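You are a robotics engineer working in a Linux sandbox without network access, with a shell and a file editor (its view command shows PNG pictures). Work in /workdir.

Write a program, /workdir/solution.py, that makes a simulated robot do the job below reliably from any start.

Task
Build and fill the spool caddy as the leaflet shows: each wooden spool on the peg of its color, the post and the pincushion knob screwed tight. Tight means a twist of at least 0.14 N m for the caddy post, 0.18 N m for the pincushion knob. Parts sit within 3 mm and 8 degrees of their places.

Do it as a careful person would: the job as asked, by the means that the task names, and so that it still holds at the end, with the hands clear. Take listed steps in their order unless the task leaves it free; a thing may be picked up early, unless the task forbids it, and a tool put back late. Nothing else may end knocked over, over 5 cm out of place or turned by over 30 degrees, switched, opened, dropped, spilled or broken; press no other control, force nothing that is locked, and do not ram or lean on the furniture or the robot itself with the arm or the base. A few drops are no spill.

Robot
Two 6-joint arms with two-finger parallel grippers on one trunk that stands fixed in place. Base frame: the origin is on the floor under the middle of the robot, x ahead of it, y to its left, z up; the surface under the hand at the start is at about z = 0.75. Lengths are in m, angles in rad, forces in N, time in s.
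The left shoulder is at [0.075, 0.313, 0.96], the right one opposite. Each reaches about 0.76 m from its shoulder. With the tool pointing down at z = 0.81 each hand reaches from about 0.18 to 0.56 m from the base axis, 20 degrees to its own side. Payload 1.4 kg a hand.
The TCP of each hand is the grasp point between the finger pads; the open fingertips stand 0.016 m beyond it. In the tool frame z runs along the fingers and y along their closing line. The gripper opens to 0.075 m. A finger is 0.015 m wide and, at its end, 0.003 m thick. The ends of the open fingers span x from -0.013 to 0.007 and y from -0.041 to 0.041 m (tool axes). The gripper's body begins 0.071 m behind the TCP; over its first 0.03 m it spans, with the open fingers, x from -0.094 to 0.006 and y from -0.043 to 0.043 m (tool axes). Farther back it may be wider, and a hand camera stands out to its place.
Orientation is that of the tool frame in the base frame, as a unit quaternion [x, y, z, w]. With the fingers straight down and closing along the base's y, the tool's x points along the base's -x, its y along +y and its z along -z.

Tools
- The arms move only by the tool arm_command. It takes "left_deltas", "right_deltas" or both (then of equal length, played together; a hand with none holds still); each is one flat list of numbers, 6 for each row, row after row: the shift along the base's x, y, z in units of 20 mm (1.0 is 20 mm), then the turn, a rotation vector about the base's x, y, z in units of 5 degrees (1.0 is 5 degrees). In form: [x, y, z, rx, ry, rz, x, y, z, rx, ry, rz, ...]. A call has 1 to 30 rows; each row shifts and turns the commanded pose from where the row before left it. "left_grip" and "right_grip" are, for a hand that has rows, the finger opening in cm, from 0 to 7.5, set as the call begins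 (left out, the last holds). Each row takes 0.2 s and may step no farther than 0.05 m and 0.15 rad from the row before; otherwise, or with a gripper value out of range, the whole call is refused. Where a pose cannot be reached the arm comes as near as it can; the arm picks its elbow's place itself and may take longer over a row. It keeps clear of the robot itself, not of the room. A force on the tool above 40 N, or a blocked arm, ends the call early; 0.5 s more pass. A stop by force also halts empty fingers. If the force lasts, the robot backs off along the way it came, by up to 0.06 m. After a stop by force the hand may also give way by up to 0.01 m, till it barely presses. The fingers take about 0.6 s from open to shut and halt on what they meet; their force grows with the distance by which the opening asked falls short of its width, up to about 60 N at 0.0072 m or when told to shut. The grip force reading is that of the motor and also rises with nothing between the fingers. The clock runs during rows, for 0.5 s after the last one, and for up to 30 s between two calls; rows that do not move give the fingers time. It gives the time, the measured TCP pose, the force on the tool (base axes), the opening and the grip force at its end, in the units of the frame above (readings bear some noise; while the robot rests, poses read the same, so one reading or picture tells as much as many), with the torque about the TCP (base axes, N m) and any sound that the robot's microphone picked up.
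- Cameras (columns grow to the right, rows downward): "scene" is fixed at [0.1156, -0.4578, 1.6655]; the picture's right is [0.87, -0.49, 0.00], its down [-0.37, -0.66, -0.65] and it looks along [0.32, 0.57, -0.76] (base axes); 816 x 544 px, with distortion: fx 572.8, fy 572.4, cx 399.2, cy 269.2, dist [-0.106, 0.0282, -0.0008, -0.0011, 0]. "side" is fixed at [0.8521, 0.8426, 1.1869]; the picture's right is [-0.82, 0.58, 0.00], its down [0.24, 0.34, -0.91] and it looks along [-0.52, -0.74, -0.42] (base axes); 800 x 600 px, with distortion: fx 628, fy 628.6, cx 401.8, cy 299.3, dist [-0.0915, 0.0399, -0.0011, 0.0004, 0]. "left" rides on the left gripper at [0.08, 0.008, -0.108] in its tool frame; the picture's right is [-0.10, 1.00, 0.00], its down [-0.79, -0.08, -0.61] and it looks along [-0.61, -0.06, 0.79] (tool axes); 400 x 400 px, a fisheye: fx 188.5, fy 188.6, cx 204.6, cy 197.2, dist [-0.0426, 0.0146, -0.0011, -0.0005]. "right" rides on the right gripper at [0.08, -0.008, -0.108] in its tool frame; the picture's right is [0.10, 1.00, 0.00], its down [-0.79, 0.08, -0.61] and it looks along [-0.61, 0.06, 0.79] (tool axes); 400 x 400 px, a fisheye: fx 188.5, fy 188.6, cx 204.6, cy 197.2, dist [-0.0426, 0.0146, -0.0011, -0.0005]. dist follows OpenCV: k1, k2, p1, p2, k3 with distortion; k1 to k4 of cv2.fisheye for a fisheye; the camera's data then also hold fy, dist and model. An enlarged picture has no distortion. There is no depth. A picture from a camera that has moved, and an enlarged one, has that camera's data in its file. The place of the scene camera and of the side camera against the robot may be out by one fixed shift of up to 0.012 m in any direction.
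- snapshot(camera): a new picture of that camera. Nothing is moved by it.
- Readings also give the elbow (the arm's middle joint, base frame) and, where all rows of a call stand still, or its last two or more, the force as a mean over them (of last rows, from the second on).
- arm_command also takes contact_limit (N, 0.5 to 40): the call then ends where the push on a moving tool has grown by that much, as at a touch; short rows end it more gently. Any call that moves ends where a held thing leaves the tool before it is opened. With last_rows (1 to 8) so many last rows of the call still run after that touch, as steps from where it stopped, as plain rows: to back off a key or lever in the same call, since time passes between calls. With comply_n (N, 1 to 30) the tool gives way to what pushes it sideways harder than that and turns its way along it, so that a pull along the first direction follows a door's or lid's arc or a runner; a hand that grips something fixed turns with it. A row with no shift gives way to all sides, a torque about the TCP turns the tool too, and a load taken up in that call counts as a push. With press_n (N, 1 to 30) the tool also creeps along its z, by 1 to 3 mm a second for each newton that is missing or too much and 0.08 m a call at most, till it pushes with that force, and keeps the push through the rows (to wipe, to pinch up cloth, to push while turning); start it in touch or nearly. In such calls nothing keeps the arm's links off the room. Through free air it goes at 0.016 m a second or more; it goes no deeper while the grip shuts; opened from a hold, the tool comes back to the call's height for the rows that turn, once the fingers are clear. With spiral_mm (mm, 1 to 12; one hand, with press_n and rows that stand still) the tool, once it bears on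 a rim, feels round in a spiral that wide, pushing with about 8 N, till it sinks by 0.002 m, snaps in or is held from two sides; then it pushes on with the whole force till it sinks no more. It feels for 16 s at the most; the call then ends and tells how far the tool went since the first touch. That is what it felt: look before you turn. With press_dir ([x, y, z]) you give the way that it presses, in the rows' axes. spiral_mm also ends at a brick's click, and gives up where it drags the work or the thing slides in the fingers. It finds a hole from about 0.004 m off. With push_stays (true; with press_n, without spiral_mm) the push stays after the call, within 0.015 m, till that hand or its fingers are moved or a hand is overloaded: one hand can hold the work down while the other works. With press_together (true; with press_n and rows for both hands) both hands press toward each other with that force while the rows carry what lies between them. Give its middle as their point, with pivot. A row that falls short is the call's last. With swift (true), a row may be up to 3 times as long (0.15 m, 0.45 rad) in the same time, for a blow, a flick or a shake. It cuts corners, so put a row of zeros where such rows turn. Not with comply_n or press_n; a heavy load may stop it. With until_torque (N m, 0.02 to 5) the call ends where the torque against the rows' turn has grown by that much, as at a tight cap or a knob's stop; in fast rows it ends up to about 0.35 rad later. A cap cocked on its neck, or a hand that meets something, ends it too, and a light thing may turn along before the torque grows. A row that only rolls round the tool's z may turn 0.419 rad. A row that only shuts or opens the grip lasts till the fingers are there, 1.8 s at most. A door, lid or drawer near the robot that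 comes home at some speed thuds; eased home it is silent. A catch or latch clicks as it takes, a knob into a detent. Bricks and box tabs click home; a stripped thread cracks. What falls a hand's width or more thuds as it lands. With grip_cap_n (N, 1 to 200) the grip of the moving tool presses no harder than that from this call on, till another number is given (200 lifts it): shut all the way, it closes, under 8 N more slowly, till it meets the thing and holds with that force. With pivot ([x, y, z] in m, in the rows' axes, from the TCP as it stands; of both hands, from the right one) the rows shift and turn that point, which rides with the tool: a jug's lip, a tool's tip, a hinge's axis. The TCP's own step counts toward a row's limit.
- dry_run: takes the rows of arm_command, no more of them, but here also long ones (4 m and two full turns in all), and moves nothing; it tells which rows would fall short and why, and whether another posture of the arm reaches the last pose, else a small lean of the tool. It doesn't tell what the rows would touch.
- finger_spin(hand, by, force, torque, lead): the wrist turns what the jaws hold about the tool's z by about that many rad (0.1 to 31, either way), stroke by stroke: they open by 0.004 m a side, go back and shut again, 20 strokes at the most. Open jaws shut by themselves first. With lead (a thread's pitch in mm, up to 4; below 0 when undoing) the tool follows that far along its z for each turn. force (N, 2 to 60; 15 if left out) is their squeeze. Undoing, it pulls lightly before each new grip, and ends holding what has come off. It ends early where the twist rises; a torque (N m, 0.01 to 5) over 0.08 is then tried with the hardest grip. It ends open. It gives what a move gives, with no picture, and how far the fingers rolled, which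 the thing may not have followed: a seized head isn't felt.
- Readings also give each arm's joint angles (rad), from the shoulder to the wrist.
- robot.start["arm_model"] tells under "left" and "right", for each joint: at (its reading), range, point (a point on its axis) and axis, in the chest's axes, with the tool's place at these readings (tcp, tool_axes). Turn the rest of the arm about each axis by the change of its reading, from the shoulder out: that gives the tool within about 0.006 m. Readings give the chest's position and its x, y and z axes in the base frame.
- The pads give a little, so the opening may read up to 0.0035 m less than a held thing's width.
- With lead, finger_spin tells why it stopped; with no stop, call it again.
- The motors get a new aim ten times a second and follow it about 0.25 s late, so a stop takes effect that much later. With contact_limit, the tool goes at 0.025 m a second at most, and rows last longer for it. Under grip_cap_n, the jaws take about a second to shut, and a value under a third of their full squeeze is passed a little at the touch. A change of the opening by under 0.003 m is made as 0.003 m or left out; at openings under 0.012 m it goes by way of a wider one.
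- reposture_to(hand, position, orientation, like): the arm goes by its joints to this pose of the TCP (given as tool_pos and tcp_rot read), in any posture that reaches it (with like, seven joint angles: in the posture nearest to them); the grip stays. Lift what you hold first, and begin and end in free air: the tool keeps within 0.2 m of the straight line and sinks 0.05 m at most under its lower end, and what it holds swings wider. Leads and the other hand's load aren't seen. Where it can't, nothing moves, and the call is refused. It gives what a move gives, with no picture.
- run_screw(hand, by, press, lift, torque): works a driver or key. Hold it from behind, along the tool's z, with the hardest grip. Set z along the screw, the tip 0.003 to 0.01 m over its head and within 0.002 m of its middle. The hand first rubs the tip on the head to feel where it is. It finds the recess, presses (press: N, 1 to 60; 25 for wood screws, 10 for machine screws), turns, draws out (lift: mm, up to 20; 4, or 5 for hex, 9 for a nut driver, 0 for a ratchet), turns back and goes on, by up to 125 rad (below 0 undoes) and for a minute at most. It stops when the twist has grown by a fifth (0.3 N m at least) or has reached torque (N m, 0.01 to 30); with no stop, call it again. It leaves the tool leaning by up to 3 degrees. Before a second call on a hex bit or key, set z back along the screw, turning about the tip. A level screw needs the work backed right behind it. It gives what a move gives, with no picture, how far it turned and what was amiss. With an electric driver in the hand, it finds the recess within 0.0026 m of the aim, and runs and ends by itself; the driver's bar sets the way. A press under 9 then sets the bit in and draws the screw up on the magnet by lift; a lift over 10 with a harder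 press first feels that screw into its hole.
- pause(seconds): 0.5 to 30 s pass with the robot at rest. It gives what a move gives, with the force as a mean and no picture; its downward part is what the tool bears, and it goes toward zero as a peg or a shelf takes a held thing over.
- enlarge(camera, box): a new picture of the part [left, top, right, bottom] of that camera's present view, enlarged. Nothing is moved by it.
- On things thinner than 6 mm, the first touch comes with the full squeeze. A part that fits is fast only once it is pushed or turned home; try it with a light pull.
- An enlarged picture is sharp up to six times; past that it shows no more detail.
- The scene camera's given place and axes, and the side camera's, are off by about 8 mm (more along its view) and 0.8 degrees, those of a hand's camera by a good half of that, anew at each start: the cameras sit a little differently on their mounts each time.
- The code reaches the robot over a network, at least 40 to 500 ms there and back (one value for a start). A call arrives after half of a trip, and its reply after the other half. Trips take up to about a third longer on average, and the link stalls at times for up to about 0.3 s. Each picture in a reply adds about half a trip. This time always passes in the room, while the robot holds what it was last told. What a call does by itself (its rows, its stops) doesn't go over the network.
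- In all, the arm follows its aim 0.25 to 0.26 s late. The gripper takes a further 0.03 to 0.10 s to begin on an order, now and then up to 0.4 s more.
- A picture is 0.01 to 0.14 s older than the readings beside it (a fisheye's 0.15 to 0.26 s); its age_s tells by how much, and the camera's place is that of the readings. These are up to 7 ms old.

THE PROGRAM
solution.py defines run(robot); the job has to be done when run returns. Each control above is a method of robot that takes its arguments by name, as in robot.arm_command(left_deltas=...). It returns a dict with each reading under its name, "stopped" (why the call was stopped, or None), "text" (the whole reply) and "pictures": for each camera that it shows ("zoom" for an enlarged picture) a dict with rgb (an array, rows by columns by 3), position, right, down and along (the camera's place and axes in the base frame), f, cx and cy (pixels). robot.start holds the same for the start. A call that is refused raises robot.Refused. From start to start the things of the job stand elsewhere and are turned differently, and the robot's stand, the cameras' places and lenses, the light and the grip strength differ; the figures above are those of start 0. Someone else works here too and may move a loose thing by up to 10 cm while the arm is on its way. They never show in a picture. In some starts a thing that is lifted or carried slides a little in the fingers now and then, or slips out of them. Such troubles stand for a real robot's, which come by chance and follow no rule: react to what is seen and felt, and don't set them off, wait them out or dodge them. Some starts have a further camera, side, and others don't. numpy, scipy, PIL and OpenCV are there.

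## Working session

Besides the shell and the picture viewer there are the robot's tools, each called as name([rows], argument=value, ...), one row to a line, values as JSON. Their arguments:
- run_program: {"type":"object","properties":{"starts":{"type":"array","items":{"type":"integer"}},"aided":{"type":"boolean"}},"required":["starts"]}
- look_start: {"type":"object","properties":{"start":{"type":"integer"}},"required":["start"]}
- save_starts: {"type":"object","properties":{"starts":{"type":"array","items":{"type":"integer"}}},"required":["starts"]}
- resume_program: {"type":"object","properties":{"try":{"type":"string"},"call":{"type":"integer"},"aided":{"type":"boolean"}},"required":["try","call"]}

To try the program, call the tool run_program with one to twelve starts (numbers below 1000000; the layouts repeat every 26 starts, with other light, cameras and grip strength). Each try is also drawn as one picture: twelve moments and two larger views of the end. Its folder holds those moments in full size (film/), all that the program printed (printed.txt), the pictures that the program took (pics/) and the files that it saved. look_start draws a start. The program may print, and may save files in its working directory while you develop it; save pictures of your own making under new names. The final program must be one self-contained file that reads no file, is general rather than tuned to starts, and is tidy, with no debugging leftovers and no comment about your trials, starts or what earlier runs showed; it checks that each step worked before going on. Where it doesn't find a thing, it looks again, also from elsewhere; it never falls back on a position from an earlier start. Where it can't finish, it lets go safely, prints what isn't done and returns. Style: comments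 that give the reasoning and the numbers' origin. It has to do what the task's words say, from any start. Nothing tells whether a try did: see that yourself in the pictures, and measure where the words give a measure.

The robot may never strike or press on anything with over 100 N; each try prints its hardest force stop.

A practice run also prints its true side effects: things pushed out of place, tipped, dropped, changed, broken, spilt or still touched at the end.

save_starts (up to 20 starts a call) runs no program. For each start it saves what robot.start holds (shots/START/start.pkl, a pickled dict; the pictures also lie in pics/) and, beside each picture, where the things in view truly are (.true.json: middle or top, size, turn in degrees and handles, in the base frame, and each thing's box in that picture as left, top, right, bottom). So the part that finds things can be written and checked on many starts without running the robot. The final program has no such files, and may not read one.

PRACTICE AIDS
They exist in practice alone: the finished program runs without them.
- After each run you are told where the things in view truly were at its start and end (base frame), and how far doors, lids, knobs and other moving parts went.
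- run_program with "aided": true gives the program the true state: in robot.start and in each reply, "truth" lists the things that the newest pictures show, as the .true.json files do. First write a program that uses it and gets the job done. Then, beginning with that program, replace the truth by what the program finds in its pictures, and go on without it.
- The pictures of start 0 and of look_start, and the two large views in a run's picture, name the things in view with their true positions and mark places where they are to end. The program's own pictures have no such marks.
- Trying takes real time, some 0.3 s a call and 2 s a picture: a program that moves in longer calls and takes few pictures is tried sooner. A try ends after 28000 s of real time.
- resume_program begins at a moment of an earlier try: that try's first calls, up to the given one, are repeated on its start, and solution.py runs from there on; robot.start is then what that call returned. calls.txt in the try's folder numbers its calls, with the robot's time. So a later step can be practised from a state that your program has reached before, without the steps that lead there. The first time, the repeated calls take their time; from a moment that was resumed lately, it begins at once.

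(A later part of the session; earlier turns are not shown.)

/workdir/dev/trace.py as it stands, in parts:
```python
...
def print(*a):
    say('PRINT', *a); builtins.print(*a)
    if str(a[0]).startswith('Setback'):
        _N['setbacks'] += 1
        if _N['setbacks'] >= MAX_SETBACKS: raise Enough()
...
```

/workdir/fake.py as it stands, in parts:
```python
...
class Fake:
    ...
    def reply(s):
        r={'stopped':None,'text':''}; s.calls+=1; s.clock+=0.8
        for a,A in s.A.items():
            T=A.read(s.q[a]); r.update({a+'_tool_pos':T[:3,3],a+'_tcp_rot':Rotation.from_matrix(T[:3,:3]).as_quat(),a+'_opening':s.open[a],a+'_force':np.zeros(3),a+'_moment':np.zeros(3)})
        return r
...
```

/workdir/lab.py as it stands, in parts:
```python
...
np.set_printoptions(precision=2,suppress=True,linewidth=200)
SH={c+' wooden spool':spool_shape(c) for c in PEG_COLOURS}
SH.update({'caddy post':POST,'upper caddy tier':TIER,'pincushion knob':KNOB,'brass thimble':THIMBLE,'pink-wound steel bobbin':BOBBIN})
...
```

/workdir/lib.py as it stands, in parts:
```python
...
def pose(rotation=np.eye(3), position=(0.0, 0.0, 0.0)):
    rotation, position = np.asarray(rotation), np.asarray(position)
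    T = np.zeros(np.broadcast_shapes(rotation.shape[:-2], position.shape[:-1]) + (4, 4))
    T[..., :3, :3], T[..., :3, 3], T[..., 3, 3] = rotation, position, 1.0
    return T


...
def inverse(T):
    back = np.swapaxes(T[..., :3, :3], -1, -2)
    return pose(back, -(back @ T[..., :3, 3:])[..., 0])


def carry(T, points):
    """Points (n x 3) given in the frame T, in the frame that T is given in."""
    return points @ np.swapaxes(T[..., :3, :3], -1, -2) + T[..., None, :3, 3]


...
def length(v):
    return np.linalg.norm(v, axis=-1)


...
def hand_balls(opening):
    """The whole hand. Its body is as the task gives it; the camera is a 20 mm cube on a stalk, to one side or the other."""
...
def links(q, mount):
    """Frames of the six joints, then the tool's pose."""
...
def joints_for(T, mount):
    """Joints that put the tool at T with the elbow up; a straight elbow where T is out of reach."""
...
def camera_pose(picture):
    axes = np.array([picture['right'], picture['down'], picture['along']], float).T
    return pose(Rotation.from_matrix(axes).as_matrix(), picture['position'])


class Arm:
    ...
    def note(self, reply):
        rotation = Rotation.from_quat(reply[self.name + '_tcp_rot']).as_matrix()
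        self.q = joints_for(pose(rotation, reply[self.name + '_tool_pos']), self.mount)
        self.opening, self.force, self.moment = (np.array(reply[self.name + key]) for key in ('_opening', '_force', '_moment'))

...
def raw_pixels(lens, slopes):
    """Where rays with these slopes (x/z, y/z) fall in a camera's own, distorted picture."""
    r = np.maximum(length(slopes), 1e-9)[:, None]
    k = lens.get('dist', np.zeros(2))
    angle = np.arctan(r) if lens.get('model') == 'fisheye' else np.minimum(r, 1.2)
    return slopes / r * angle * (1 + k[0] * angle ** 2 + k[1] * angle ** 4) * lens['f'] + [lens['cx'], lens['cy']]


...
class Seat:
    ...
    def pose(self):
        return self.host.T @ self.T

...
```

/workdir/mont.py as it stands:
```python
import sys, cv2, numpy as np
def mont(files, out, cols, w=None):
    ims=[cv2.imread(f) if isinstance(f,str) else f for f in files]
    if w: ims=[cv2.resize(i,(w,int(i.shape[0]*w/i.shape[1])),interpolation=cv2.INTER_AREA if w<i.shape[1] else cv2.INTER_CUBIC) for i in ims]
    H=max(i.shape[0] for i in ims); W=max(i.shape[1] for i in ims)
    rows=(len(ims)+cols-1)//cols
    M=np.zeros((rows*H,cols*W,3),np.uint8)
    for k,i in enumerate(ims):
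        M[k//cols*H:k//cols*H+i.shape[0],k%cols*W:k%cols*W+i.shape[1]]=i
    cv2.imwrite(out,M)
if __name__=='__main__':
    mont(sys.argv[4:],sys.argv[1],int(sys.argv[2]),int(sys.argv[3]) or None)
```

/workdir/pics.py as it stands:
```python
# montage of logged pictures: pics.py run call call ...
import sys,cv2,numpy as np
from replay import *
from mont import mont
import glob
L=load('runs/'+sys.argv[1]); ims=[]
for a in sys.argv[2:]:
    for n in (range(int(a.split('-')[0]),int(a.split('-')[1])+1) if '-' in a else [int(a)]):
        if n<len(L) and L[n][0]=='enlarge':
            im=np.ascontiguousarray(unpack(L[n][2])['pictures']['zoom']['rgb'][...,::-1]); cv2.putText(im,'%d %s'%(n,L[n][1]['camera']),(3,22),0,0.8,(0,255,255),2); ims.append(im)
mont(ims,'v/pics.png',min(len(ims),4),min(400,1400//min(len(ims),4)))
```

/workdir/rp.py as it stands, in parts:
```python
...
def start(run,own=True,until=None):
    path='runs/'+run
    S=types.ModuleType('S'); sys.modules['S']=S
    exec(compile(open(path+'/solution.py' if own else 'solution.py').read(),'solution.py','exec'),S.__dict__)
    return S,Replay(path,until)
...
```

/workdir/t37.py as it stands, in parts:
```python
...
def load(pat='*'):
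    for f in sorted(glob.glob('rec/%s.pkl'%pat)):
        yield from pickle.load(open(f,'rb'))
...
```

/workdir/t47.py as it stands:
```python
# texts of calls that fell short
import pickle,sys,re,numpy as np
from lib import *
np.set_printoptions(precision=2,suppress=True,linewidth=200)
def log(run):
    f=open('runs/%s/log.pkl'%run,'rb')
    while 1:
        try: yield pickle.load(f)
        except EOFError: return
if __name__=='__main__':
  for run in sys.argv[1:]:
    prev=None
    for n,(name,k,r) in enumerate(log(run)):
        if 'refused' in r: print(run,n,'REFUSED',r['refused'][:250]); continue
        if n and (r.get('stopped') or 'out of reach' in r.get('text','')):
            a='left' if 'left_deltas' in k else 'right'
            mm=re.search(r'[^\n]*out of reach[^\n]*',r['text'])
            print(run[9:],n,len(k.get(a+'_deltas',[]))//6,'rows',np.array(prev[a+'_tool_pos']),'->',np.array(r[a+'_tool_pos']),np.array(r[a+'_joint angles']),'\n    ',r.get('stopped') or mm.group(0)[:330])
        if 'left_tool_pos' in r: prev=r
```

```bash
cd /workdir && grep -n "STATE" runs/029_start38/say.txt | tail -4; ./sy 029 38 640 1200 165 | head -150
```

```text
137:[606 1166] STATE 8 after call 605
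172:[745 1614] STATE 9 after call 744
185:[771 1667] STATE 10 after call 770
200:[806 1740] STATE 11 after call 805
[644 1258] stroke 110 2.00 caddy 0.0 off [-0.49 0.1] drift [-3.64 -1.76] [-169.0, 127.0, 10.0, 49.0]
[649 1276] stroke 110 2.00 caddy 0.1 off [-0.68 -0.22] drift [-4.24 -1.2] [-170.0, 127.0, 10.0, -62.0]
[654 1294] stroke 110 2.00 caddy 0.5 off [-0.88 0.11] drift [-4.57 -0.45] [-170.0, 127.0, 9.0, -172.0]
[659 1313] stroke 110 2.00 caddy -0.3 off [-0.7 -0.48] drift [-4.17 -1.13] [-170.0, 127.0, 10.0, 77.0]
[664 1331] stroke 110 2.00 caddy 0.1 off [-0.91 2.9] drift [-4.58 1.9] [-170.0, 127.0, 9.0, -34.0]
[670 1350] stroke 110 2.00 caddy 0.2 off [-1.23 0.37] drift [-4.83 2.61] [-170.0, 127.0, 9.0, -143.0]
[675 1368] stroke 110 2.00 caddy 0.1 off [-0.23 0.39] drift [-4.46 2.57] [-170.0, 127.0, 9.0, 107.0]
[680 1385] stroke 110 2.00 caddy 0.0 off [-0.63 0.6] drift [-4.15 2.63] [-170.0, 127.0, 9.0, -3.0]
[685 1404] stroke 110 2.00 caddy -0.0 off [0.19 -0.01] drift [-4.58 2.67] [-170.0, 127.0, 9.0, -111.0]
[690 1422] stroke 110 2.00 caddy -0.2 off [-0.11 1.07] drift [-3.91 2.87] [-170.0, 127.0, 9.0, 140.0]
[695 1440] stroke 110 2.00 caddy 0.2 off [-0.53 0.91] drift [-4.01 2.64] [-170.0, 127.0, 9.0, 29.0]
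[700 1459] stroke 110 2.00 caddy -0.0 off [-0.71 0.4] drift [-4.2 2.76] [-170.0, 127.0, 9.0, -81.0]
[705 1477] stroke 110 2.00 caddy 0.5 off [-0.88 0.88] drift [-3.87 3.48] [-171.0, 126.0, 9.0, 169.0]
[710 1496] stroke 110 2.00 caddy -0.1 off [0.09 0.21] drift [-3.19 3.44] [-171.0, 126.0, 9.0, 59.0]
[715 1514] stroke 110 2.00 caddy -0.1 off [0.33 0.15] drift [-2.82 2.75] [-170.0, 126.0, 9.0, -50.0]
[720 1532] stroke 110 2.00 caddy -0.0 off [1.26 -0.12] drift [-2.5 2.86] [-170.0, 126.0, 9.0, -159.0]
[725 1551] stroke 110 2.00 caddy -0.0 off [-0.2 0.35] drift [-3.26 2.65] [-170.0, 127.0, 9.0, 92.0]
[730 1570] stroke 110 2.00 caddy -0.2 off [0.45 -0.08] drift [-3.15 2.34] [-170.0, 127.0, 9.0, -17.0]
[735 1589] stroke 110 2.00 caddy 19.6 off [0.44 1.62] drift [0.61 4.49] [170.0, 107.0, -11.0, -126.0]
[740 1607] stroke 110 2.00 caddy 108.6 off [1.28 -1.75] drift [3.5 -1.5] [62.0, -1.0, -119.0, 125.0]
[745 1614] inspect [0.31 0.08 0.44] lean [-0.2 0.4 0.] ++++ sup
[745 1614] plan bobbin [698 250 765] t0 left cost 5.31 seat pitch 52 open 35 q [0.07 1.34 -0.92 0.51 -0.75 0.71]
[749 1626] hover [0.27 0.81 0.] [698 251 765] t0 ok
[750 1631] down err [-1.51 -0.25 -3.07] F [-1.5 1.2 2.7]
[753 1636] held [-0.4 0.1 1.51] swing 0.6 open 18.7/11.6 sup 0.67
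[755 1644] held [0.18 -0.02 -0.12] swing 0.1 open 18.7/11.6 sup 0.75
[756 1644] gauge [-5.07 -2.37 25.36] lean [0.11 3.2 0.] + sup 0.69
[758 1648] gauge [-4.6 -1.87 20.95] lean [-0.14 1.28 0.] + sup 0.74
[760 1653] aim 235:0.5@4 6:0.4@5
[761 1653] gauge [1.14 -0.35 17.94] lean [0.78 1.52 0.] + sup 0.78
[761 1653] aim 
[764 1661] enter OK 2:0.2@-3 W:0.7@-6
[771 1667] inspect [-0.03 -0.42 -0.08] lean [0. -0.13 0.] ++++ sup
[771 1667] plan bobbin [699 92 765] t0 left cost 2.45 seat pitch 50 open 35 q [-0.3 1.26 -0.72 0.17 -0.1 0.04]
[777 1680] hover [-0.45 -0.23 0.] [699 92 765] t0 ok
[778 1688] down err [-1.44 -1.56 -0.94] F [-1.9 1.9 2.7]
[781 1693] held [-1.71 0.1 1.37] swing 0.4 open 18.7/11.6 sup 0.74
[783 1701] held [0.16 -0.04 -0.11] swing 0.1 open 18.7/11.6 sup 0.79
[784 1701] gauge [-4.92 0.53 28.96] lean [-0.3 -0.39 0.] + sup 0.82
[791 1716] aim 123:1.7@5 236:2.2@4 23:2.1@4 23:2.0@4 23:1.9@4 23:2.0@4 6:0.1@4
[792 1716] gauge [0.24 0.3 17.46] lean [-1.83 -0.08 0.] + sup 0.78
[794 1719] gauge [-4.5 1.61 19.25] lean [-0.55 0.29 0.] + sup 0.81
[796 1724] aim 16:0.8@5 1:0.4@5
[797 1724] gauge [-0.07 1.06 19.05] lean [0.8 0.16 0.] + sup 0.76
[798 1727] aim 236:0.3@5
[801 1734] enter OK 2:0.3@-1 W:2.3@-13
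[806 1740] inspect [-0.11 0.35 0.16] lean [0.07 -0.14 0.] ++ sup
[806 1740] plan bobbin [716 -12 760] t90 NONE
[806 1740] PRINT Setback: no hand can get at the bobbin.
[811 1747] plan bobbin [716 -12 760] t90 NONE
[811 1747] PRINT Setback: no hand can get at the bobbin.
[814 1747] plan bobbin [716 -12 760] t90 NONE
[814 1747] PRINT Setback: no hand can get at the bobbin.
[817 1747] plan bobbin [716 -12 760] t90 right cost 11.19 stage [0.27 0.2] t90 pitch 58 open 30 q [0.42 1.45 -0.98 0.11 -0.06 0.05]
[820 1808] hover [-0.99 0.73 0.02] [715 -11 760] t90 ok
[821 1812] down err [0.87 1.16 4.26] F [-6.4 -0.4 5.4]
[824 1816] held [-0.73 0.36 2.17] swing 2.4 open 10.8/2.6 sup 0.92
[826 1823] held [0.11 -0.02 -0.15] swing 0.2 open 10.8/2.6 sup 0.86
[827 1827] down err [0.26 0.85 1.74] F [-1.1 0.9 3.]
[829 1831] plan bobbin [280 200 760] t90 left cost 3.63 spin 45 pitch -40 open 38 q [-0.03 0.91 0.21 1.07 -0.46 -0.51]
[833 1852] down err [0.32 -0.28 0.22] F [0.6 0.9 2.6]
[838 1862] stroke 49 0.00 caddy 46.5 off [0.16 -0.39] drift [-0.76 0.96] [16.0, -47.0, -165.0, 78.0]
[839 1867] plan bobbin [280 200 760] t90 left cost 3.66 seat pitch -35 open 35 q [-0.14 0.89 0.17 1.09 -0.34 -0.4]
[841 1875] hover [-0.49 0.26 0.01] [280 200 760] t90 ok
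[842 1879] down err [-0.3 -4.29 -0.08] F [-0.5 -2.1 3.7]
[843 1881] PRINT Setback: the fingers missed the bobbin.
[858 1888] search None True bobbin err [-4 11 2] t1; thimble err [3 -2 -1] t0
[858 1888] plan bobbin [480 299 876] t0 left cost 3.06 seat pitch 50 open 35 q [-0.1 0.17 0.67 -0.06 0.29 -0.29]
[861 1912] hover [0.96 15.61 -13.03] [481 315 863] t0 REPLAN
[861 1912] plan bobbin [481 315 863] t0 left cost 7.34 stage [0.48 0.16] t0 pitch 40 open 35 q [0.05 0.23 0.54 0.12 -0.09 0.05]
[863 1932] hover [0.02 0.37 0.02] [481 315 863] t0 ok
[864 1935] down err [0.98 0.04 1.77] F [0.6 1.4 3.6]
[867 1940] held [-0.58 0.07 0.06] swing 0.5 open 18.7/11.6 sup 0.81
[869 1945] held [0.06 0.06 -0.28] swing 0.1 open 18.7/11.6 sup 0.74
[870 1949] down err [1.9 -0.61 1.27] F [0.7 0.8 4.1]
[872 1953] plan bobbin [480 160 756] t0 left cost 2.52 seat pitch -10 open 35 q [-0.46 1.03 -0.39 1.04 0.09 1.11]
[875 1961] hover [0.98 -0.86 0.] [481 159 756] t0 ok
[876 1966] down err [-0.6 1.49 -1.16] F [-0.9 1.2 3.]
[879 1970] held [-0.49 0.06 -0.25] swing 0.2 open 18.7/11.6 sup 0.87
[881 1975] held [0.1 -0.03 -0.09] swing 0.3 open 18.7/11.6 sup 0.73
[882 1975] gauge [2.61 -4.11 28.24] lean [-0.2 -0.57 0.] + sup 0.75
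[885 1983] aim 256:1.1@3 236:1.8@6 126:0.7@3
[887 1983] gauge [0.01 0.84 16.54] lean [-1.63 0.74 0.] ++ sup 0.75
[893 1996] aim 6:0.9@3 236:1.4@6 6:0.4@6 2:1.3@7 26:0.7@7 2:0.8@4
[898 2009] enter BLOCKED 2:0.7@-1 W:0.3@-2 W:0.6@-2
[900 2012] gauge [4.13 0.62 21.42] lean [0.19 -0.63 0.] + sup 0.72
[903 2018] aim 256:0.8@2 236:3.4@7 3:0.6@3
[905 2018] gauge [1.04 0.41 16.] lean [0.21 0.69 0.] ++ sup 0.59
[907 2024] aim 56:0.6@3 6:0.5@3
[912 2036] enter BLOCKED 2:0.6@-1 W:0.7@-1 W:1.3@-1
[914 2039] gauge [4.13 0.93 22.1] lean [-0.05 -0.57 0.] + sup 0.70
[917 2046] aim 256:0.8@2 236:1.1@6 26:0.2@5
[918 2046] gauge [0.61 0.78 18.5] lean [1.5 0.58 0.] + sup 0.68
[919 2049] aim 56:0.2@5
[924 2061] enter BLOCKED 2:0.2@-1 W:0.4@-1 W:1.4@-2
[926 2064] gauge [4.39 1.18 21.93] lean [-0.65 -1.27 0.] + sup 0.71
[928 2068] aim 256:0.5@2 26:0.2@2
[929 2068] gauge [1.09 0.33 14.84] lean [-2.69 0.14 0.] + sup 0.65
[931 2072] gauge [2.75 -0.61 23.29] lean [0.32 -0.56 0.] + sup 0.70
[933 2077] aim 256:0.6@5 6:0.5@5
[934 2077] gauge [1.31 1.69 18.12] lean [-0.31 0.76 0.] + sup 0.66
[936 2081] aim 56:0.8@4 56:0.3@4
[941 2094] enter BLOCKED 2:0.0@-1 W:0.1@-2 W:1.1@-2
[943 2096] gauge [4.73 0.19 21.61] lean [-0.6 -1.58 0.] + sup 0.75
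[945 2100] gauge [4.86 1. 21.6] lean [-0.51 -0.65 0.] + sup 0.70
[947 2104] aim 256:0.8@5 56:0.5@6
[948 2104] gauge [1.52 2.45 18.52] lean [-1.53 1.85 0.] + sup 0.68
[950 2108] gauge [2.33 -0.73 22.39] lean [0.15 -1.22 0.] + sup 0.70
[952 2112] aim 256:0.8@5 6:0.4@4
[957 2125] enter BLOCKED 2:0.5@-1 W:0.3@-1 W:0.2@-1
[958 2128] PRINT Setback: the bobbin does not go onto its peg.
[962 2131] held [0.2 0.13 -0.45] swing 0.4 open 18.7/11.6 sup 0.90
[965 2148] down err [1.71 1.1 1.48] F [-1. 0.9 2.5]
[972 2158] plan bobbin [440 440 765] t0 left cost 2.24 seat pitch 40 open 35 q [0.36 0.47 0.74 -0.32 -0.06 0.03]
[974 2174] hover [2.83 1.14 0.] [443 441 765] t0 ok
[975 2178] down err [0.53 0.69 0.97] F [0.3 1.4 2.9]
[978 2182] held [-0.8 0.04 0.13] swing 0.3 open 18.9/11.6 sup 0.81
[980 2188] held [0.15 0.02 -0.14] swing 0.0 open 18.9/11.6 sup 0.75
[981 2188] gauge [-3.5 -1.47 28.65] lean [-0.36 -0. 0.] + sup 0.85
[982 2192] aim 256:0.5@4
[983 2192] gauge [-0.39 -0.77 17.44] lean [-0.67 -0.78 0.] + sup 0.77
[984 2195] aim 56:0.4@4
[989 2208] enter BLOCKED 2:0.3@1 W:0.3@0 W:0.2@-0
[991 2210] gauge [-6.72 -2.31 21.55] lean [-0.48 0.18 0.] + sup 0.83
[992 2213] aim 256:0.4@4
[993 2213] gauge [-1.73 -1.3 18.41] lean [-0.43 -1.58 0.] + sup 0.82
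[995 2218] aim 56:0.7@5 5:0.4@5
[1000 2230] enter BLOCKED 2:0.5@1 W:0.3@-0 W:0.7@0
[1002 2233] gauge [-3.78 -2.04 19.06] lean [-1.07 -0.21 0.] + sup 0.83
[1006 2241] aim 256:1.4@3 5:0.8@3 5:0.9@3 56:0.6@3
[1007 2241] gauge [-0.44 -0.87 16.55] lean [-0.51 -1.23 0.] + sup 0.80
[1008 2244] aim 56:0.3@3
[1013 2256] enter BLOCKED 2:0.3@0 W:0.4@-1 W:0.9@-0
[1015 2259] gauge [-5.82 -1.1 20.5] lean [-0.54 0.15 0.] + sup 0.82
[1018 2266] aim 256:1.0@4 56:0.9@4 6:0.5@3
[1019 2266] gauge [-1.29 -1.28 17.59] lean [-0.97 -1.48 0.] + sup 0.81
[1022 2272] aim 56:0.6@4 5:0.6@4 5:0.2@4
[1027 2284] enter BLOCKED 2:0.2@1 W:0.3@0 W:0.9@0
[1029 2287] gauge [-6.2 -0.27 19.97] lean [-0.24 -0.06 0.] + sup 0.80
[1030 2290] aim 256:0.1@5
[1031 2290] gauge [-0.04 -1.5 18.06] lean [-1.5 -1.94 0.] + sup 0.83
[1033 2293] gauge [-5.96 -2.23 20.67] lean [-0.65 -0.42 0.] + sup 0.84
[1035 2298] aim 256:0.7@3 5:0.6@3
[1036 2298] gauge [-1.37 -1.16 17.14] lean [-0.02 -2.05 0.] + sup 0.82
[1037 2301] aim 56:0.2@5
[1042 2314] enter BLOCKED 2:0.1@1 W:0.6@1 W:0.9@1
[1043 2316] PRINT Setback: the bobbin does not go onto its peg.
[1047 2320] held [-0.08 -0.06 0.26] swing 0.3 open 18.7/11.6 sup 0.74
[1049 2333] down err [2.27 0.81 1.51] F [-0.2 2.2 4.6]
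[1056 2344] plan bobbin [440 440 765] t0 left cost 2.59 seat pitch 48 open 35 q [0.55 0.52 0.68 -0.21 -0.67 0.72]
```

```bash
cd /workdir && python3 -c "
from t47 import *
last=None
for n,(name,k,r) in enumerate(log('029_start38')):
    if n>1000: break
    if n<740: continue
    b=[(t['centre'],t['tilt']) for t in r.get('truth',[]) if 'steel bobbin' in t['name']]+[(t['centre'],t['yaw']) for t in r.get('truth',[]) if 'tier' in t['name']]
    if len(b)>=2 and b!=last: print(n,k.get('camera'),b); last=b
" | cut -c1-200| head -50; python3 pics.py 029_start38 840 844-857 859-860
```

```text
740 None [([0.709, -0.019, 0.76], 90), ([0.695, 0.083, 0.765], 0), ([0.696, 0.242, 0.765], 0), ([0.52, 0.291, 0.861], -119.0)]
750 None [([0.709, -0.019, 0.76], 90), ([0.695, 0.083, 0.765], 0), ([0.696, 0.241, 0.765], 0), ([0.52, 0.291, 0.861], -119.0)]
751 None [([0.709, -0.019, 0.76], 90), ([0.695, 0.083, 0.765], 0), ([0.697, 0.24, 0.813], 0), ([0.52, 0.291, 0.861], -119.0)]
753 None [([0.709, -0.019, 0.76], 90), ([0.695, 0.083, 0.765], 0), ([0.478, 0.277, 0.889], 0), ([0.52, 0.291, 0.861], -119.0)]
756 None [([0.709, -0.019, 0.76], 90), ([0.695, 0.083, 0.765], 0), ([0.478, 0.278, 0.884], 2), ([0.52, 0.291, 0.861], -119.0)]
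758 None [([0.709, -0.019, 0.76], 90), ([0.695, 0.083, 0.765], 0), ([0.483, 0.279, 0.881], 2), ([0.52, 0.291, 0.861], -119.0)]
761 None [([0.709, -0.019, 0.76], 90), ([0.695, 0.083, 0.765], 0), ([0.482, 0.28, 0.874], 1), ([0.52, 0.291, 0.861], -119.0)]
762 None [([0.709, -0.019, 0.76], 90), ([0.695, 0.083, 0.765], 0), ([0.482, 0.28, 0.871], 1), ([0.52, 0.291, 0.861], -119.0)]
764 None [([0.709, -0.019, 0.76], 90), ([0.695, 0.083, 0.765], 0), ([0.482, 0.28, 0.865], 3), ([0.52, 0.291, 0.861], -119.0)]
765 None [([0.709, -0.019, 0.76], 90), ([0.695, 0.083, 0.765], 0), ([0.483, 0.279, 0.863], 0), ([0.52, 0.291, 0.861], -119.0)]
778 None [([0.709, -0.019, 0.76], 90), ([0.696, 0.081, 0.766], 0), ([0.483, 0.279, 0.863], 0), ([0.52, 0.291, 0.861], -119.0)]
779 None [([0.709, -0.019, 0.76], 90), ([0.696, 0.08, 0.812], 0), ([0.483, 0.279, 0.863], 0), ([0.52, 0.291, 0.861], -119.0)]
781 None [([0.709, -0.019, 0.76], 90), ([0.508, 0.332, 0.892], 0), ([0.483, 0.279, 0.863], 0), ([0.52, 0.291, 0.861], -119.0)]
784 None [([0.709, -0.019, 0.76], 90), ([0.512, 0.328, 0.881], 1), ([0.483, 0.279, 0.863], 0), ([0.52, 0.291, 0.861], -119.0)]
785 None [([0.709, -0.019, 0.76], 90), ([0.512, 0.328, 0.88], 0), ([0.483, 0.279, 0.863], 0), ([0.52, 0.291, 0.861], -119.0)]
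790 None [([0.709, -0.019, 0.76], 90), ([0.51, 0.327, 0.88], 2), ([0.483, 0.279, 0.863], 0), ([0.52, 0.291, 0.861], -119.0)]
792 None [([0.709, -0.019, 0.76], 90), ([0.509, 0.332, 0.882], 1), ([0.483, 0.279, 0.863], 0), ([0.52, 0.291, 0.861], -119.0)]
794 None [([0.709, -0.019, 0.76], 90), ([0.511, 0.328, 0.882], 1), ([0.483, 0.279, 0.863], 0), ([0.52, 0.291, 0.861], -119.0)]
797 None [([0.709, -0.019, 0.76], 90), ([0.511, 0.328, 0.88], 1), ([0.483, 0.279, 0.863], 0), ([0.52, 0.291, 0.861], -119.0)]
798 None [([0.709, -0.019, 0.76], 90), ([0.51, 0.328, 0.875], 2), ([0.483, 0.279, 0.863], 0), ([0.52, 0.291, 0.861], -119.0)]
799 None [([0.709, -0.019, 0.76], 90), ([0.509, 0.328, 0.863], 2), ([0.483, 0.28, 0.863], 0), ([0.52, 0.291, 0.861], -119.0)]
800 None [([0.709, -0.019, 0.76], 90), ([0.509, 0.328, 0.863], 2), ([0.483, 0.279, 0.863], 0), ([0.52, 0.291, 0.861], -119.0)]
801 None [([0.709, -0.019, 0.76], 90), ([0.51, 0.328, 0.863], 0), ([0.483, 0.279, 0.863], 0), ([0.52, 0.291, 0.861], -119.0)]
821 None [([0.71, -0.017, 0.761], 93), ([0.51, 0.328, 0.863], 0), ([0.483, 0.279, 0.863], 0), ([0.52, 0.291, 0.861], -119.0)]
822 None [([0.71, -0.017, 0.806], 92), ([0.51, 0.328, 0.863], 0), ([0.483, 0.279, 0.863], 0), ([0.52, 0.291, 0.861], -119.0)]
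824 None [([0.277, 0.196, 0.793], 90), ([0.51, 0.328, 0.863], 0), ([0.483, 0.279, 0.863], 0), ([0.52, 0.291, 0.861], -119.0)]
825 right [([0.277, 0.196, 0.792], 90), ([0.51, 0.328, 0.863], 0), ([0.483, 0.279, 0.863], 0), ([0.52, 0.291, 0.861], -119.0)]
826 None [([0.276, 0.196, 0.761], 90), ([0.51, 0.328, 0.863], 0), ([0.483, 0.279, 0.863], 0), ([0.52, 0.291, 0.861], -119.0)]
827 None [([0.276, 0.196, 0.76], 90), ([0.51, 0.328, 0.863], 0), ([0.483, 0.279, 0.863], 0), ([0.52, 0.291, 0.861], -119.0)]
834 None [([0.276, 0.196, 0.76], 90), ([0.535, 0.327, 0.863], 0), ([0.482, 0.313, 0.863], 0), ([0.515, 0.294, 0.861], -165.0)]
841 None [([0.264, 0.188, 0.76], 90), ([0.53, 0.33, 0.863], 0), ([0.479, 0.308, 0.863], 0), ([0.516, 0.294, 0.861], -156.0)]
843 None [([0.263, 0.188, 0.76], 90), ([0.53, 0.331, 0.863], 0), ([0.479, 0.309, 0.863], 0), ([0.515, 0.294, 0.861], -156.0)]
864 None [([0.263, 0.188, 0.76], 90), ([0.53, 0.331, 0.863], 0), ([0.479, 0.308, 0.863], 0), ([0.515, 0.294, 0.861], -156.0)]
865 None [([0.263, 0.188, 0.76], 90), ([0.53, 0.331, 0.863], 0), ([0.478, 0.309, 0.907], 0), ([0.515, 0.294, 0.861], -156.0)]
867 None [([0.263, 0.188, 0.76], 90), ([0.53, 0.331, 0.863], 0), ([0.476, 0.153, 0.787], 0), ([0.515, 0.294, 0.861], -156.0)]
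868 left [([0.263, 0.188, 0.76], 90), ([0.53, 0.331, 0.863], 0), ([0.477, 0.153, 0.786], 0), ([0.515, 0.294, 0.861], -156.0)]
869 None [([0.263, 0.188, 0.76], 90), ([0.53, 0.331, 0.863], 0), ([0.477, 0.153, 0.756], 0), ([0.515, 0.294, 0.861], -156.0)]
877 None [([0.263, 0.188, 0.76], 90), ([0.53, 0.331, 0.863], 0), ([0.478, 0.152, 0.803], 1), ([0.515, 0.294, 0.861], -156.0)]
879 None [([0.263, 0.188, 0.76], 90), ([0.53, 0.331, 0.863], 0), ([0.492, 0.26, 0.892], 0), ([0.515, 0.294, 0.861], -156.0)]
881 left [([0.263, 0.188, 0.76], 90), ([0.53, 0.331, 0.863], 0), ([0.492, 0.259, 0.891], 0), ([0.515, 0.294, 0.861], -156.0)]
882 None [([0.263, 0.188, 0.76], 90), ([0.53, 0.331, 0.863], 0), ([0.497, 0.258, 0.88], 4), ([0.515, 0.294, 0.861], -156.0)]
883 None [([0.263, 0.188, 0.76], 90), ([0.53, 0.331, 0.863], 0), ([0.5, 0.259, 0.883], 1), ([0.515, 0.294, 0.861], -156.0)]
884 None [([0.263, 0.188, 0.76], 90), ([0.53, 0.331, 0.863], 0), ([0.497, 0.26, 0.88], 1), ([0.515, 0.294, 0.861], -156.0)]
886 right [([0.263, 0.188, 0.76], 90), ([0.53, 0.331, 0.863], 0), ([0.498, 0.26, 0.88], 1), ([0.515, 0.294, 0.861], -156.0)]
888 None [([0.263, 0.188, 0.76], 90), ([0.53, 0.331, 0.863], 0), ([0.5, 0.26, 0.884], 1), ([0.515, 0.294, 0.861], -156.0)]
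889 None [([0.263, 0.188, 0.76], 90), ([0.53, 0.331, 0.863], 0), ([0.499, 0.26, 0.884], 1), ([0.515, 0.294, 0.861], -156.0)]
890 None [([0.263, 0.188, 0.76], 90), ([0.53, 0.331, 0.863], 0), ([0.5, 0.26, 0.885], 1), ([0.515, 0.294, 0.861], -156.0)]
891 None [([0.263, 0.188, 0.76], 90), ([0.53, 0.331, 0.863], 0), ([0.499, 0.26, 0.885], 2), ([0.515, 0.294, 0.861], -156.0)]
892 None [([0.263, 0.188, 0.76], 90), ([0.53, 0.331, 0.863], 0), ([0.499, 0.26, 0.882], 1), ([0.515, 0.294, 0.861], -156.0)]
893 None [([0.263, 0.188, 0.76], 90), ([0.53, 0.331, 0.863], 0), ([0.498, 0.261, 0.877], 1), ([0.515, 0.294, 0.861], -156.0)]
```

View /workdir/v/pics.png

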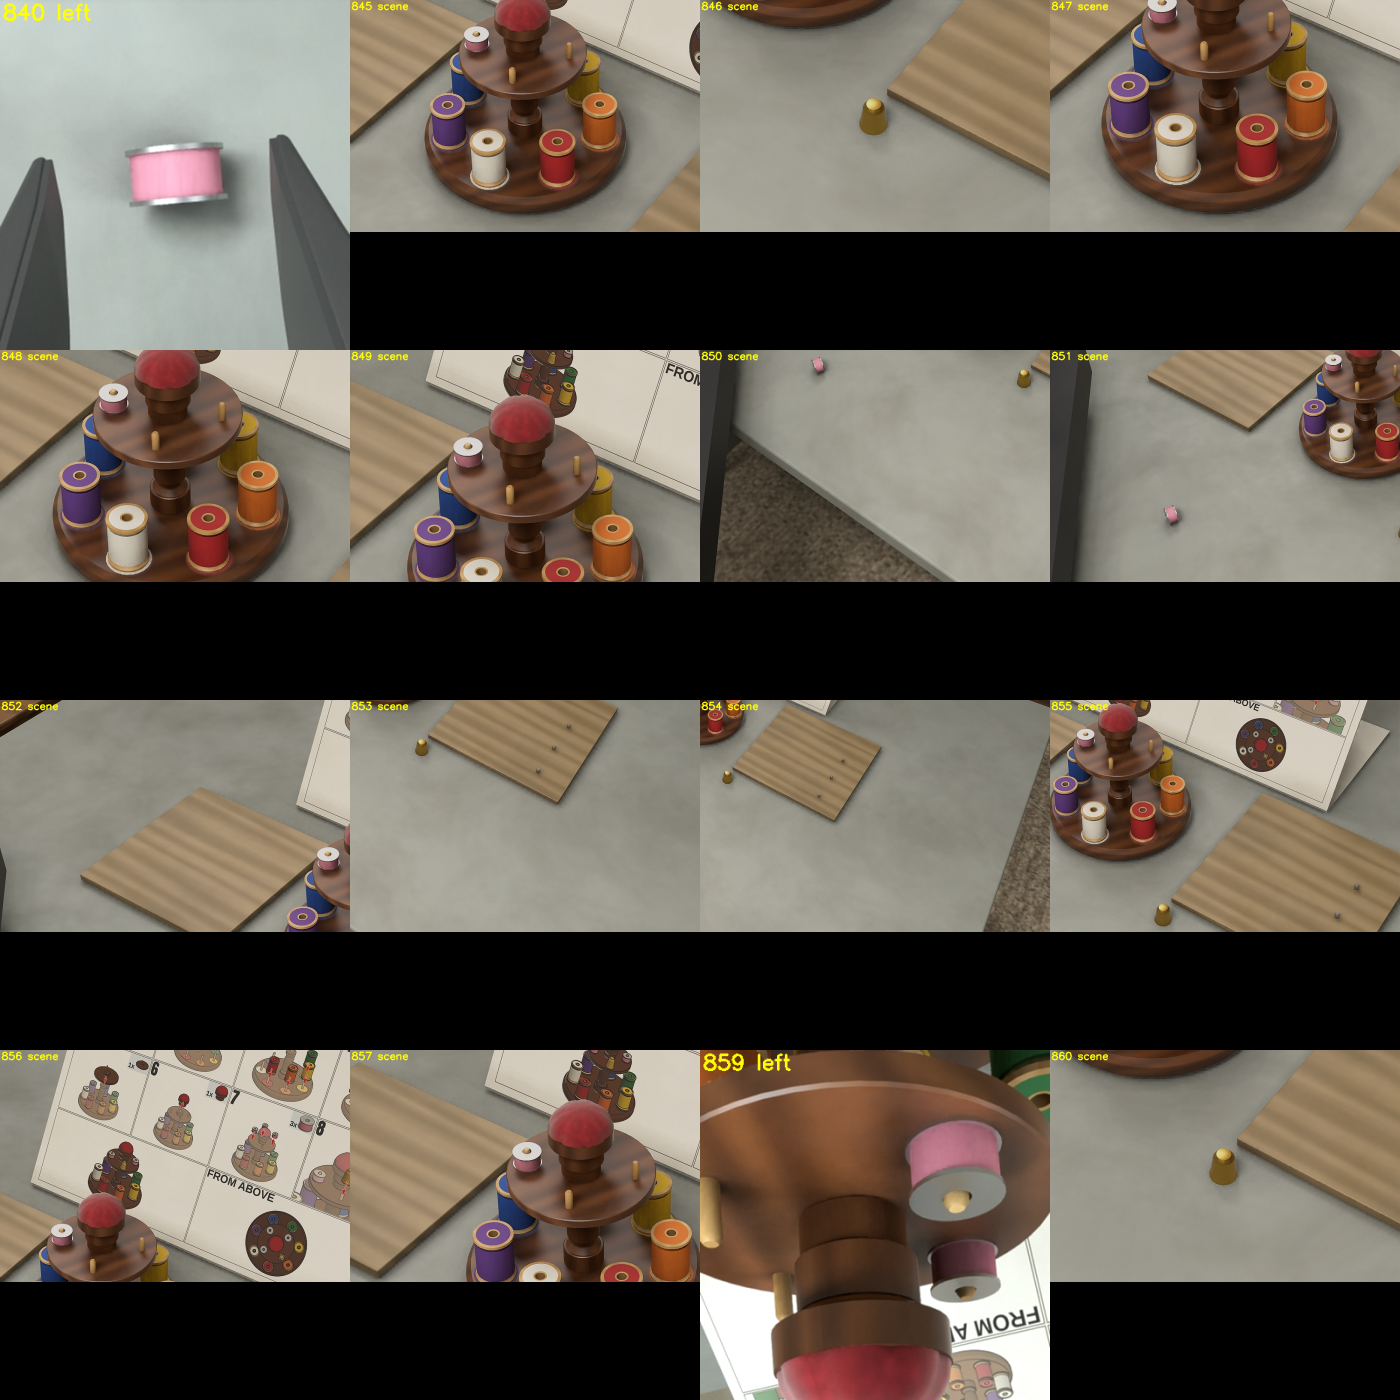

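```bash
cd /workdir && cat > t49.py <<'E'
from t47 import *
run,lo,hi=sys.argv[1],int(sys.argv[2]),int(sys.argv[3])
last={}
for n,(name,k,r) in enumerate(log(run)):
    if n>hi: break
    out=[]
    for t in r.get('truth',[]):
        if 'steel bobbin' in t['name']:
            key='bob'; v=(tuple(t['centre']),t['tilt'])
            if v not in last.setdefault('bob',set()): last['bob'].add(v); out.append('bobbin %s t%d'%(t['centre'],t['tilt']))
            continue
        v=(t['centre'],t['yaw'],t['tilt'])
        if last.get(t['name'])!=v: out.append('%s %s y%d t%d'%(t['name'].replace(' wooden spool','').replace('caddy ',''),t['centre'],t['yaw'],t['tilt']))
        last[t['name']]=v
    if n>=lo and name!='enlarge':
        a='left' if 'left_deltas' in k or k.get('hand')=='left' else 'right'
        print(n,name[:4],a[0],np.round(np.array(r[a+'_tool_pos'])*1000).astype(int),'F',np.array(r[a+'_force']),'o%.1f'%(r[a+'_opening']*1000),'; '.join(out)[:int(sys.argv[4]) if len(sys.argv)>4 else 200])
E
python3 t49.py 029_start38 838 843 400; python3 - <<'E'
import sys; sys.path.insert(0,'/workdir')
from t47 import *
for n,(name,k,r) in enumerate(log('029_start38')):
    if n==841:
        T=pose(Rotation.from_quat(r['left_tcp_rot']).as_matrix(),r['left_tool_pos']); m=np.array([0.06,0.3,0.96])
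        q=joints_for(T,m); print(q); 
        for f in links(q,m): print((f[:3,3]*1000).round(), 'dist to caddy axis',round(1000*length(f[:2,3]-[0.515,0.294])))
        b=hand_balls(0.035); c=carry(T,b[:,:3]); d=length(c[:,:2]-[0.515,0.294])-b[:,3]; i=d.argsort()[:5]; print(np.c_[b[i]*1000,c[i]*1000,d[i]*1000].round())
        break
E
```

```text
838 arm_ l [516 289 945] F [ 4.7  0.9 -2. ] o63.5 
839 arm_ l [288 196 820] F [-0.2  0.6  3.1] o34.6 
841 arm_ l [286 192 774] F [-0.5 -2.1  3.7] o34.6 red [0.533, 0.231, 0.79] y13 t0; purple [0.45, 0.291, 0.79] y-161 t0; blue [0.473, 0.344, 0.79] y-43 t0; upper tier [0.516, 0.294, 0.861] y-156 t0; bobbin [0.264, 0.188, 0.76] t90; bobbin [0.53, 0.33, 0.863] t0; bobbin [0.479, 0.308, 0.863] t0; post [0.516, 0.294, 0.825] y-38 t0; pincushion knob [0.516, 0.294, 0.891] y87 t0
842 arm_ l [286 193 774] F [-0.4 -2.4  3.9] o11.5 
843 arm_ l [288 194 821] F [ 0.7 -1.6 -3. ] o11.5 base [0.516, 0.295, 0.775] y15 t0; white [0.477, 0.242, 0.79] y31 t0; upper tier [0.515, 0.294, 0.861] y-156 t0; bobbin [0.263, 0.188, 0.76] t90; bobbin [0.53, 0.331, 0.863] t0; bobbin [0.479, 0.309, 0.863] t0; post [0.516, 0.295, 0.825] y-38 t0; pincushion knob [0.516, 0.295, 0.891] y87 t0
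[-0.16  0.89  0.17  1.08 -0.33 -0.41]
[ 60. 300. 960.] dist to caddy axis 455
[ 80. 297. 960.] dist to caddy axis 435
[ 282.  265. 1126.] dist to caddy axis 235
[452. 238. 942.] dist to caddy axis 85
[412. 244. 879.] dist to caddy axis 115
[412. 244. 879.] dist to caddy axis 115
[286. 192. 774.] dist to caddy axis 251
[[ -44.    0. -240.   45.  453.  262.  938.   25.]
 [ -44.    0. -229.   45.  447.  259.  930.   31.]
 [ -44.    0. -219.   45.  441.  257.  921.   38.]
 [ -44.    0. -208.   45.  435.  254.  913.   44.]
 [ -44.    0. -198.   45.  429.  251.  904.   51.]]
```

```bash
cd /workdir && cat > t50.py <<'E'
# overlay of the arm model on start pictures
import pickle,sys,cv2,numpy as np
from lib import *
from mont import mont
def overlay(pic,reply,arm,k=3,balls=None):
    T=camera_pose(pic); im=cv2.resize(pic['rgb'][...,::-1],None,fx=k,fy=k,interpolation=cv2.INTER_CUBIC)
    def px(p):
        l=carry(inverse(T),p); return (raw_pixels(pic,l[:,:2]/l[:,2:])+0.5)*k-0.5,l[:,2]
    m=np.array([0.06,0.3 if arm=='left' else -0.3,0.96])
    tool=pose(Rotation.from_quat(reply[arm+'_tcp_rot']).as_matrix(),reply[arm+'_tool_pos']); q=joints_for(tool,m); fr=links(q,m)
    b=hand_balls(reply[arm+'_opening']); u,d=px(carry(tool,b[:,:3]))
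    if balls is not None:
        e=balls(q,m); u2,d2=px(e[:,:3]); u=np.r_[u,u2]; d=np.r_[d,d2]; b=np.r_[b,e]
    mask=np.zeros(im.shape[:2],np.uint8)
    for p,z,r in zip(u,d,b[:,3]): cv2.circle(mask,tuple(p.round().astype(int).tolist()),int(r*pic['f']*k/z)+1,255,-1)
    im=(255*(im/255.)**0.6).astype(np.uint8)
    cv2.drawContours(im,cv2.findContours(mask,cv2.RETR_LIST,cv2.CHAIN_APPROX_NONE)[0],-1,(255,255,0),1)
    j,_=px(np.array([f[:3,3] for f in fr]))
    cv2.polylines(im,[j.round().astype(np.int32)],False,(0,0,255),1)
    c=j[3:].mean(0); h=int(0.22*pic['f']*k/d.mean())
    return cv2.getRectSubPix(im,(2*h,2*h),tuple(c.tolist()))
if __name__=='__main__':
    ims=[]
    for n in map(int,sys.argv[1:]):
        s=pickle.load(open(f'shots/{n}/start.pkl','rb'))
        for cam in ('scene','side'):
            if cam in s['pictures']:
                for a in ('left','right'): ims.append(overlay(s['pictures'][cam],s,a))
    mont(ims,'v/o.png',4,380)
E
python3 t50.py 0 1 2 3
```

```text
(no output)
```

View /workdir/v/o.png

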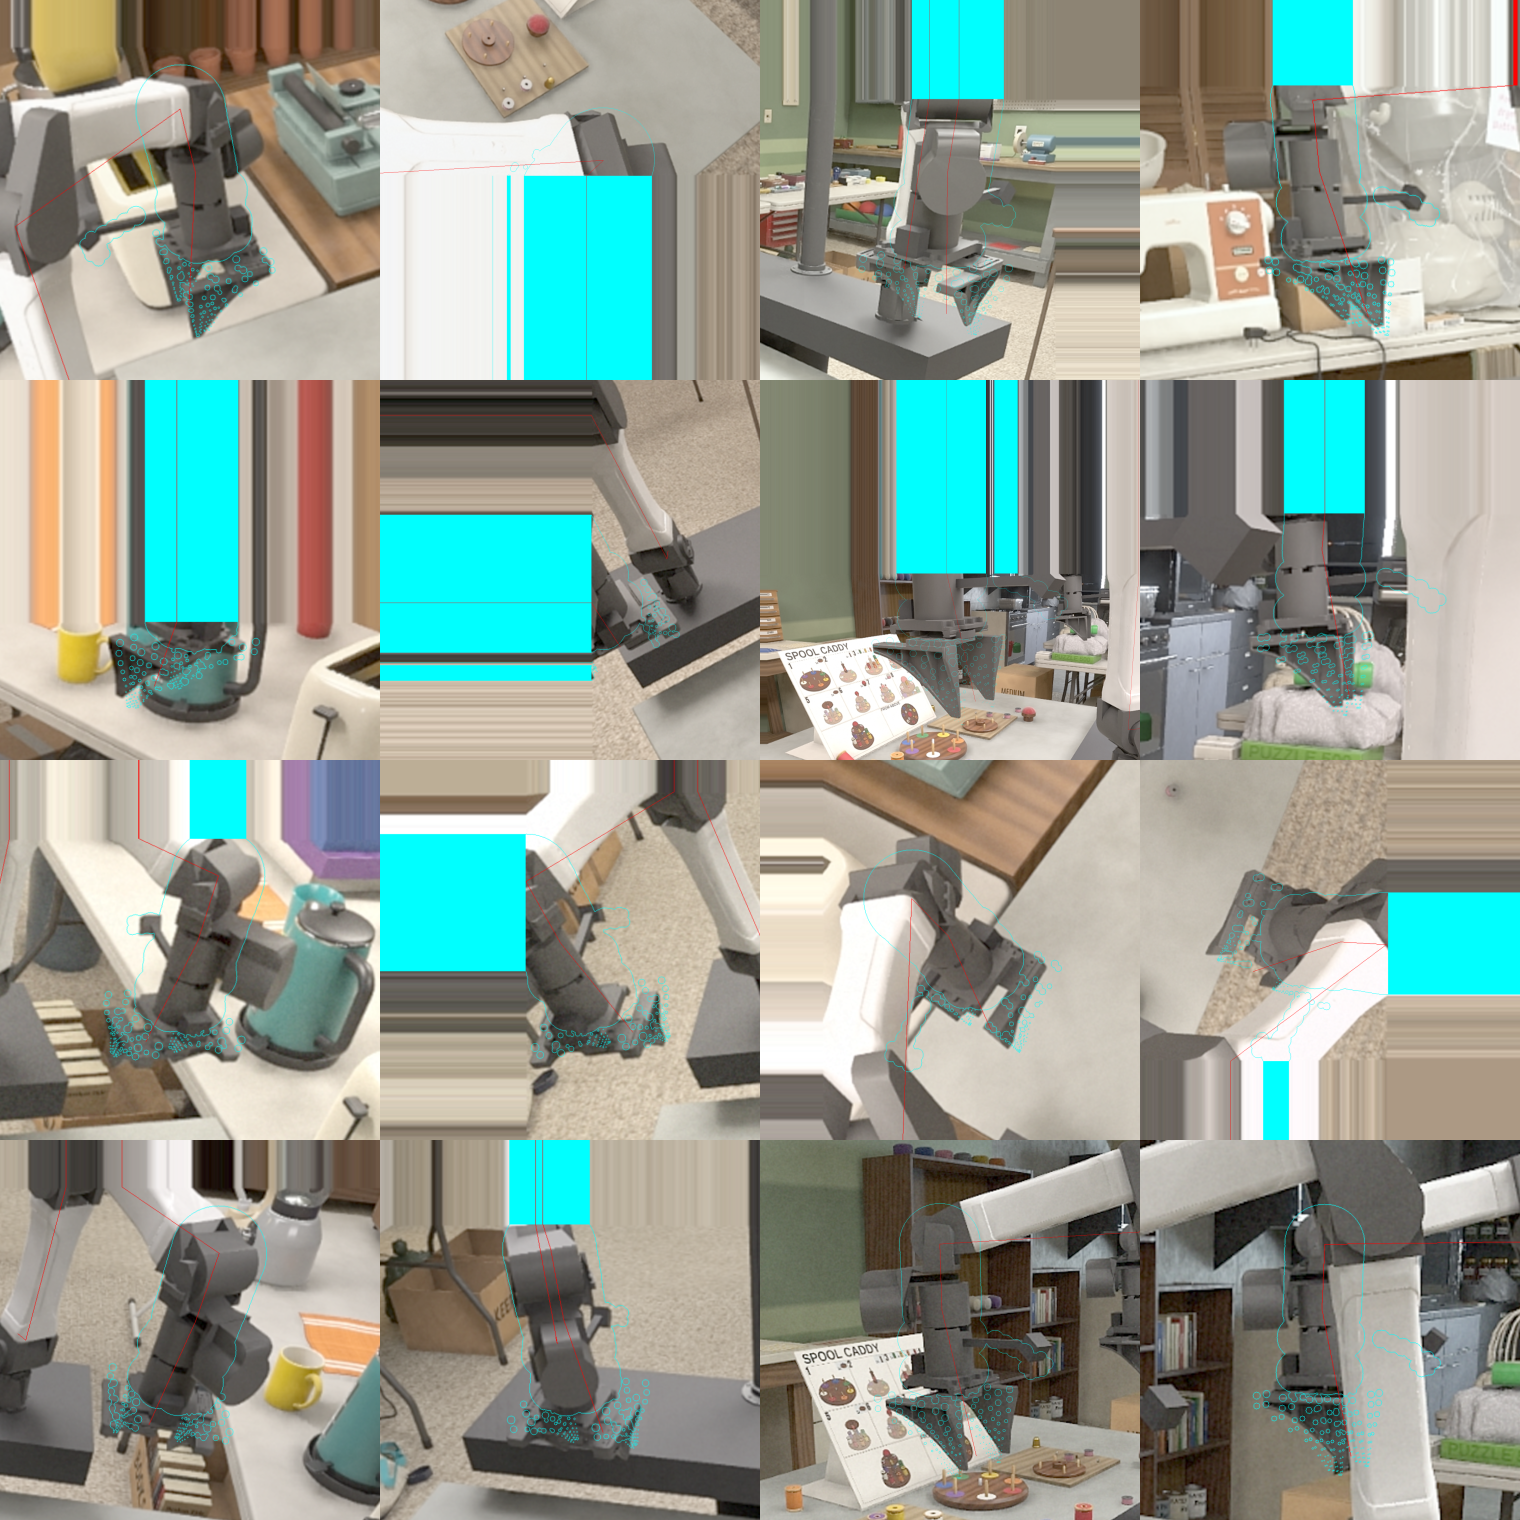

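```bash
cd /workdir && grep -n -i "setback\|GONE\|not done" runs/029_start39/say.txt | cut -c1-150; grep -n "STATE" runs/029_start39/say.txt | tail -3; echo; grep -n -i "setback\|GONE\|not done" runs/029_start15/say.txt | cut -c1-150;  echo; grep -n -i "setback\|GONE\|not done" runs/029_start3/say.txt | cut -c1-150; for n in 4 5 7 8 9 14; do echo == $n; grep -i "setback\|GONE\|not done\|real time" runs/029_start$n/say.txt | cut -c1-150; done
```

```text
33:[260 373] PRINT Setback: the left arm was stopped: stopped in row 7 (left hand): the held thing left the tool; the commanded pose is now the measur
247:[879 1474] PRINT Setback: the thimble does not sit right.
264:[939 1583]   GONE blue [600 218 790] t0
265:[944 1583]   GONE thimble [510 166 867] t0
268:[1006 1583] PRINT Setback: no hand can get at the blue spool.
270:[1014 1666]   GONE thimble [622 281 824] t66
274:[1045 1678] PRINT Setback: the hand does not get down to the blue spool.
278:[1053 1729] PRINT Setback: the fingers missed the blue spool.
281:[1115 1736] PRINT Setback: the left hand has no clear way.
285:[1127 1873]   GONE blue [570 170 808] t0
286:[1128 1873]   GONE thimble [512 164 868] t26
294:[1185 1947]   GONE blue [646 563 750] t8
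296:[1210 1947]   hover gone none REPLAN
311:[1307 2049]   GONE thimble [450 252 836] t59
313:[1333 2049]   hover gone none REPLAN
333:[1502 2210]   GONE blue [598 230 790] t0
334:[1507 2210] PRINT Not done: blue spool.
259:[907 1520] STATE 13 after call 906
309:[1302 2037] STATE 7 after call 1301
329:[1476 2157] STATE 13 after call 1475

34:[213 409]   GONE orange [649 314 775] t36
81:[352 652] PRINT Setback: the left arm was stopped: it cannot go on that way.
99:[410 744]   GONE white [476 384 806] t85
103:[475 744] PRINT Setback: no hand can get at the white spool.
109:[486 822] PRINT Setback: no hand can get at the white spool.
115:[495 822] PRINT Setback: no hand can get at the white spool.
121:[504 822] PRINT Setback: no hand can get at the white spool.
127:[513 822] PRINT Setback: no hand can get at the white spool.
133:[522 822] PRINT Setback: no hand can get at the white spool.
139:[531 822] PRINT Setback: no hand can get at the white spool.
145:[540 822] PRINT Setback: no hand can get at the white spool.

231:[762 1440] PRINT Setback: the thimble does not sit right.
232:[765 1445] PRINT Setback: the right arm was stopped: stopped in row 3 (right hand): the force on the tool passed its limit at 40 N (the readings a
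233:[768 1449] PRINT Setback: the right arm was stopped: stopped in row 2 (right hand): the force on the tool passed its limit at 40 N (the readings a
== 4
[112 154] PRINT Setback: the left arm was stopped: it cannot go on that way.
[258 444] PRINT Setback: the left arm was stopped: it cannot go on that way.
[814 1454] real time 2736.55
== 5
[811 1645] real time 3098.26
== 7
[802 1603] real time 3027.95
== 8
[258 479] PRINT Setback: the left arm was stopped: it cannot go on that way.
[337 607] PRINT Setback: the left arm was stopped: it cannot go on that way.
[869 1704] real time 3179.35
== 9
[782 1600] real time 3045.83
== 14
[293 633]   GONE green [494 344 765] t90
[294 633]   GONE orange [500 389 798] t88
[444 904]   GONE purple [518 263 779] t0
[647 1232] PRINT Setback: no hand can get at the pincushion knob.
[659 1243] PRINT Setback: no hand can get at the pincushion knob.
[991 2143] real time 4324.12
```

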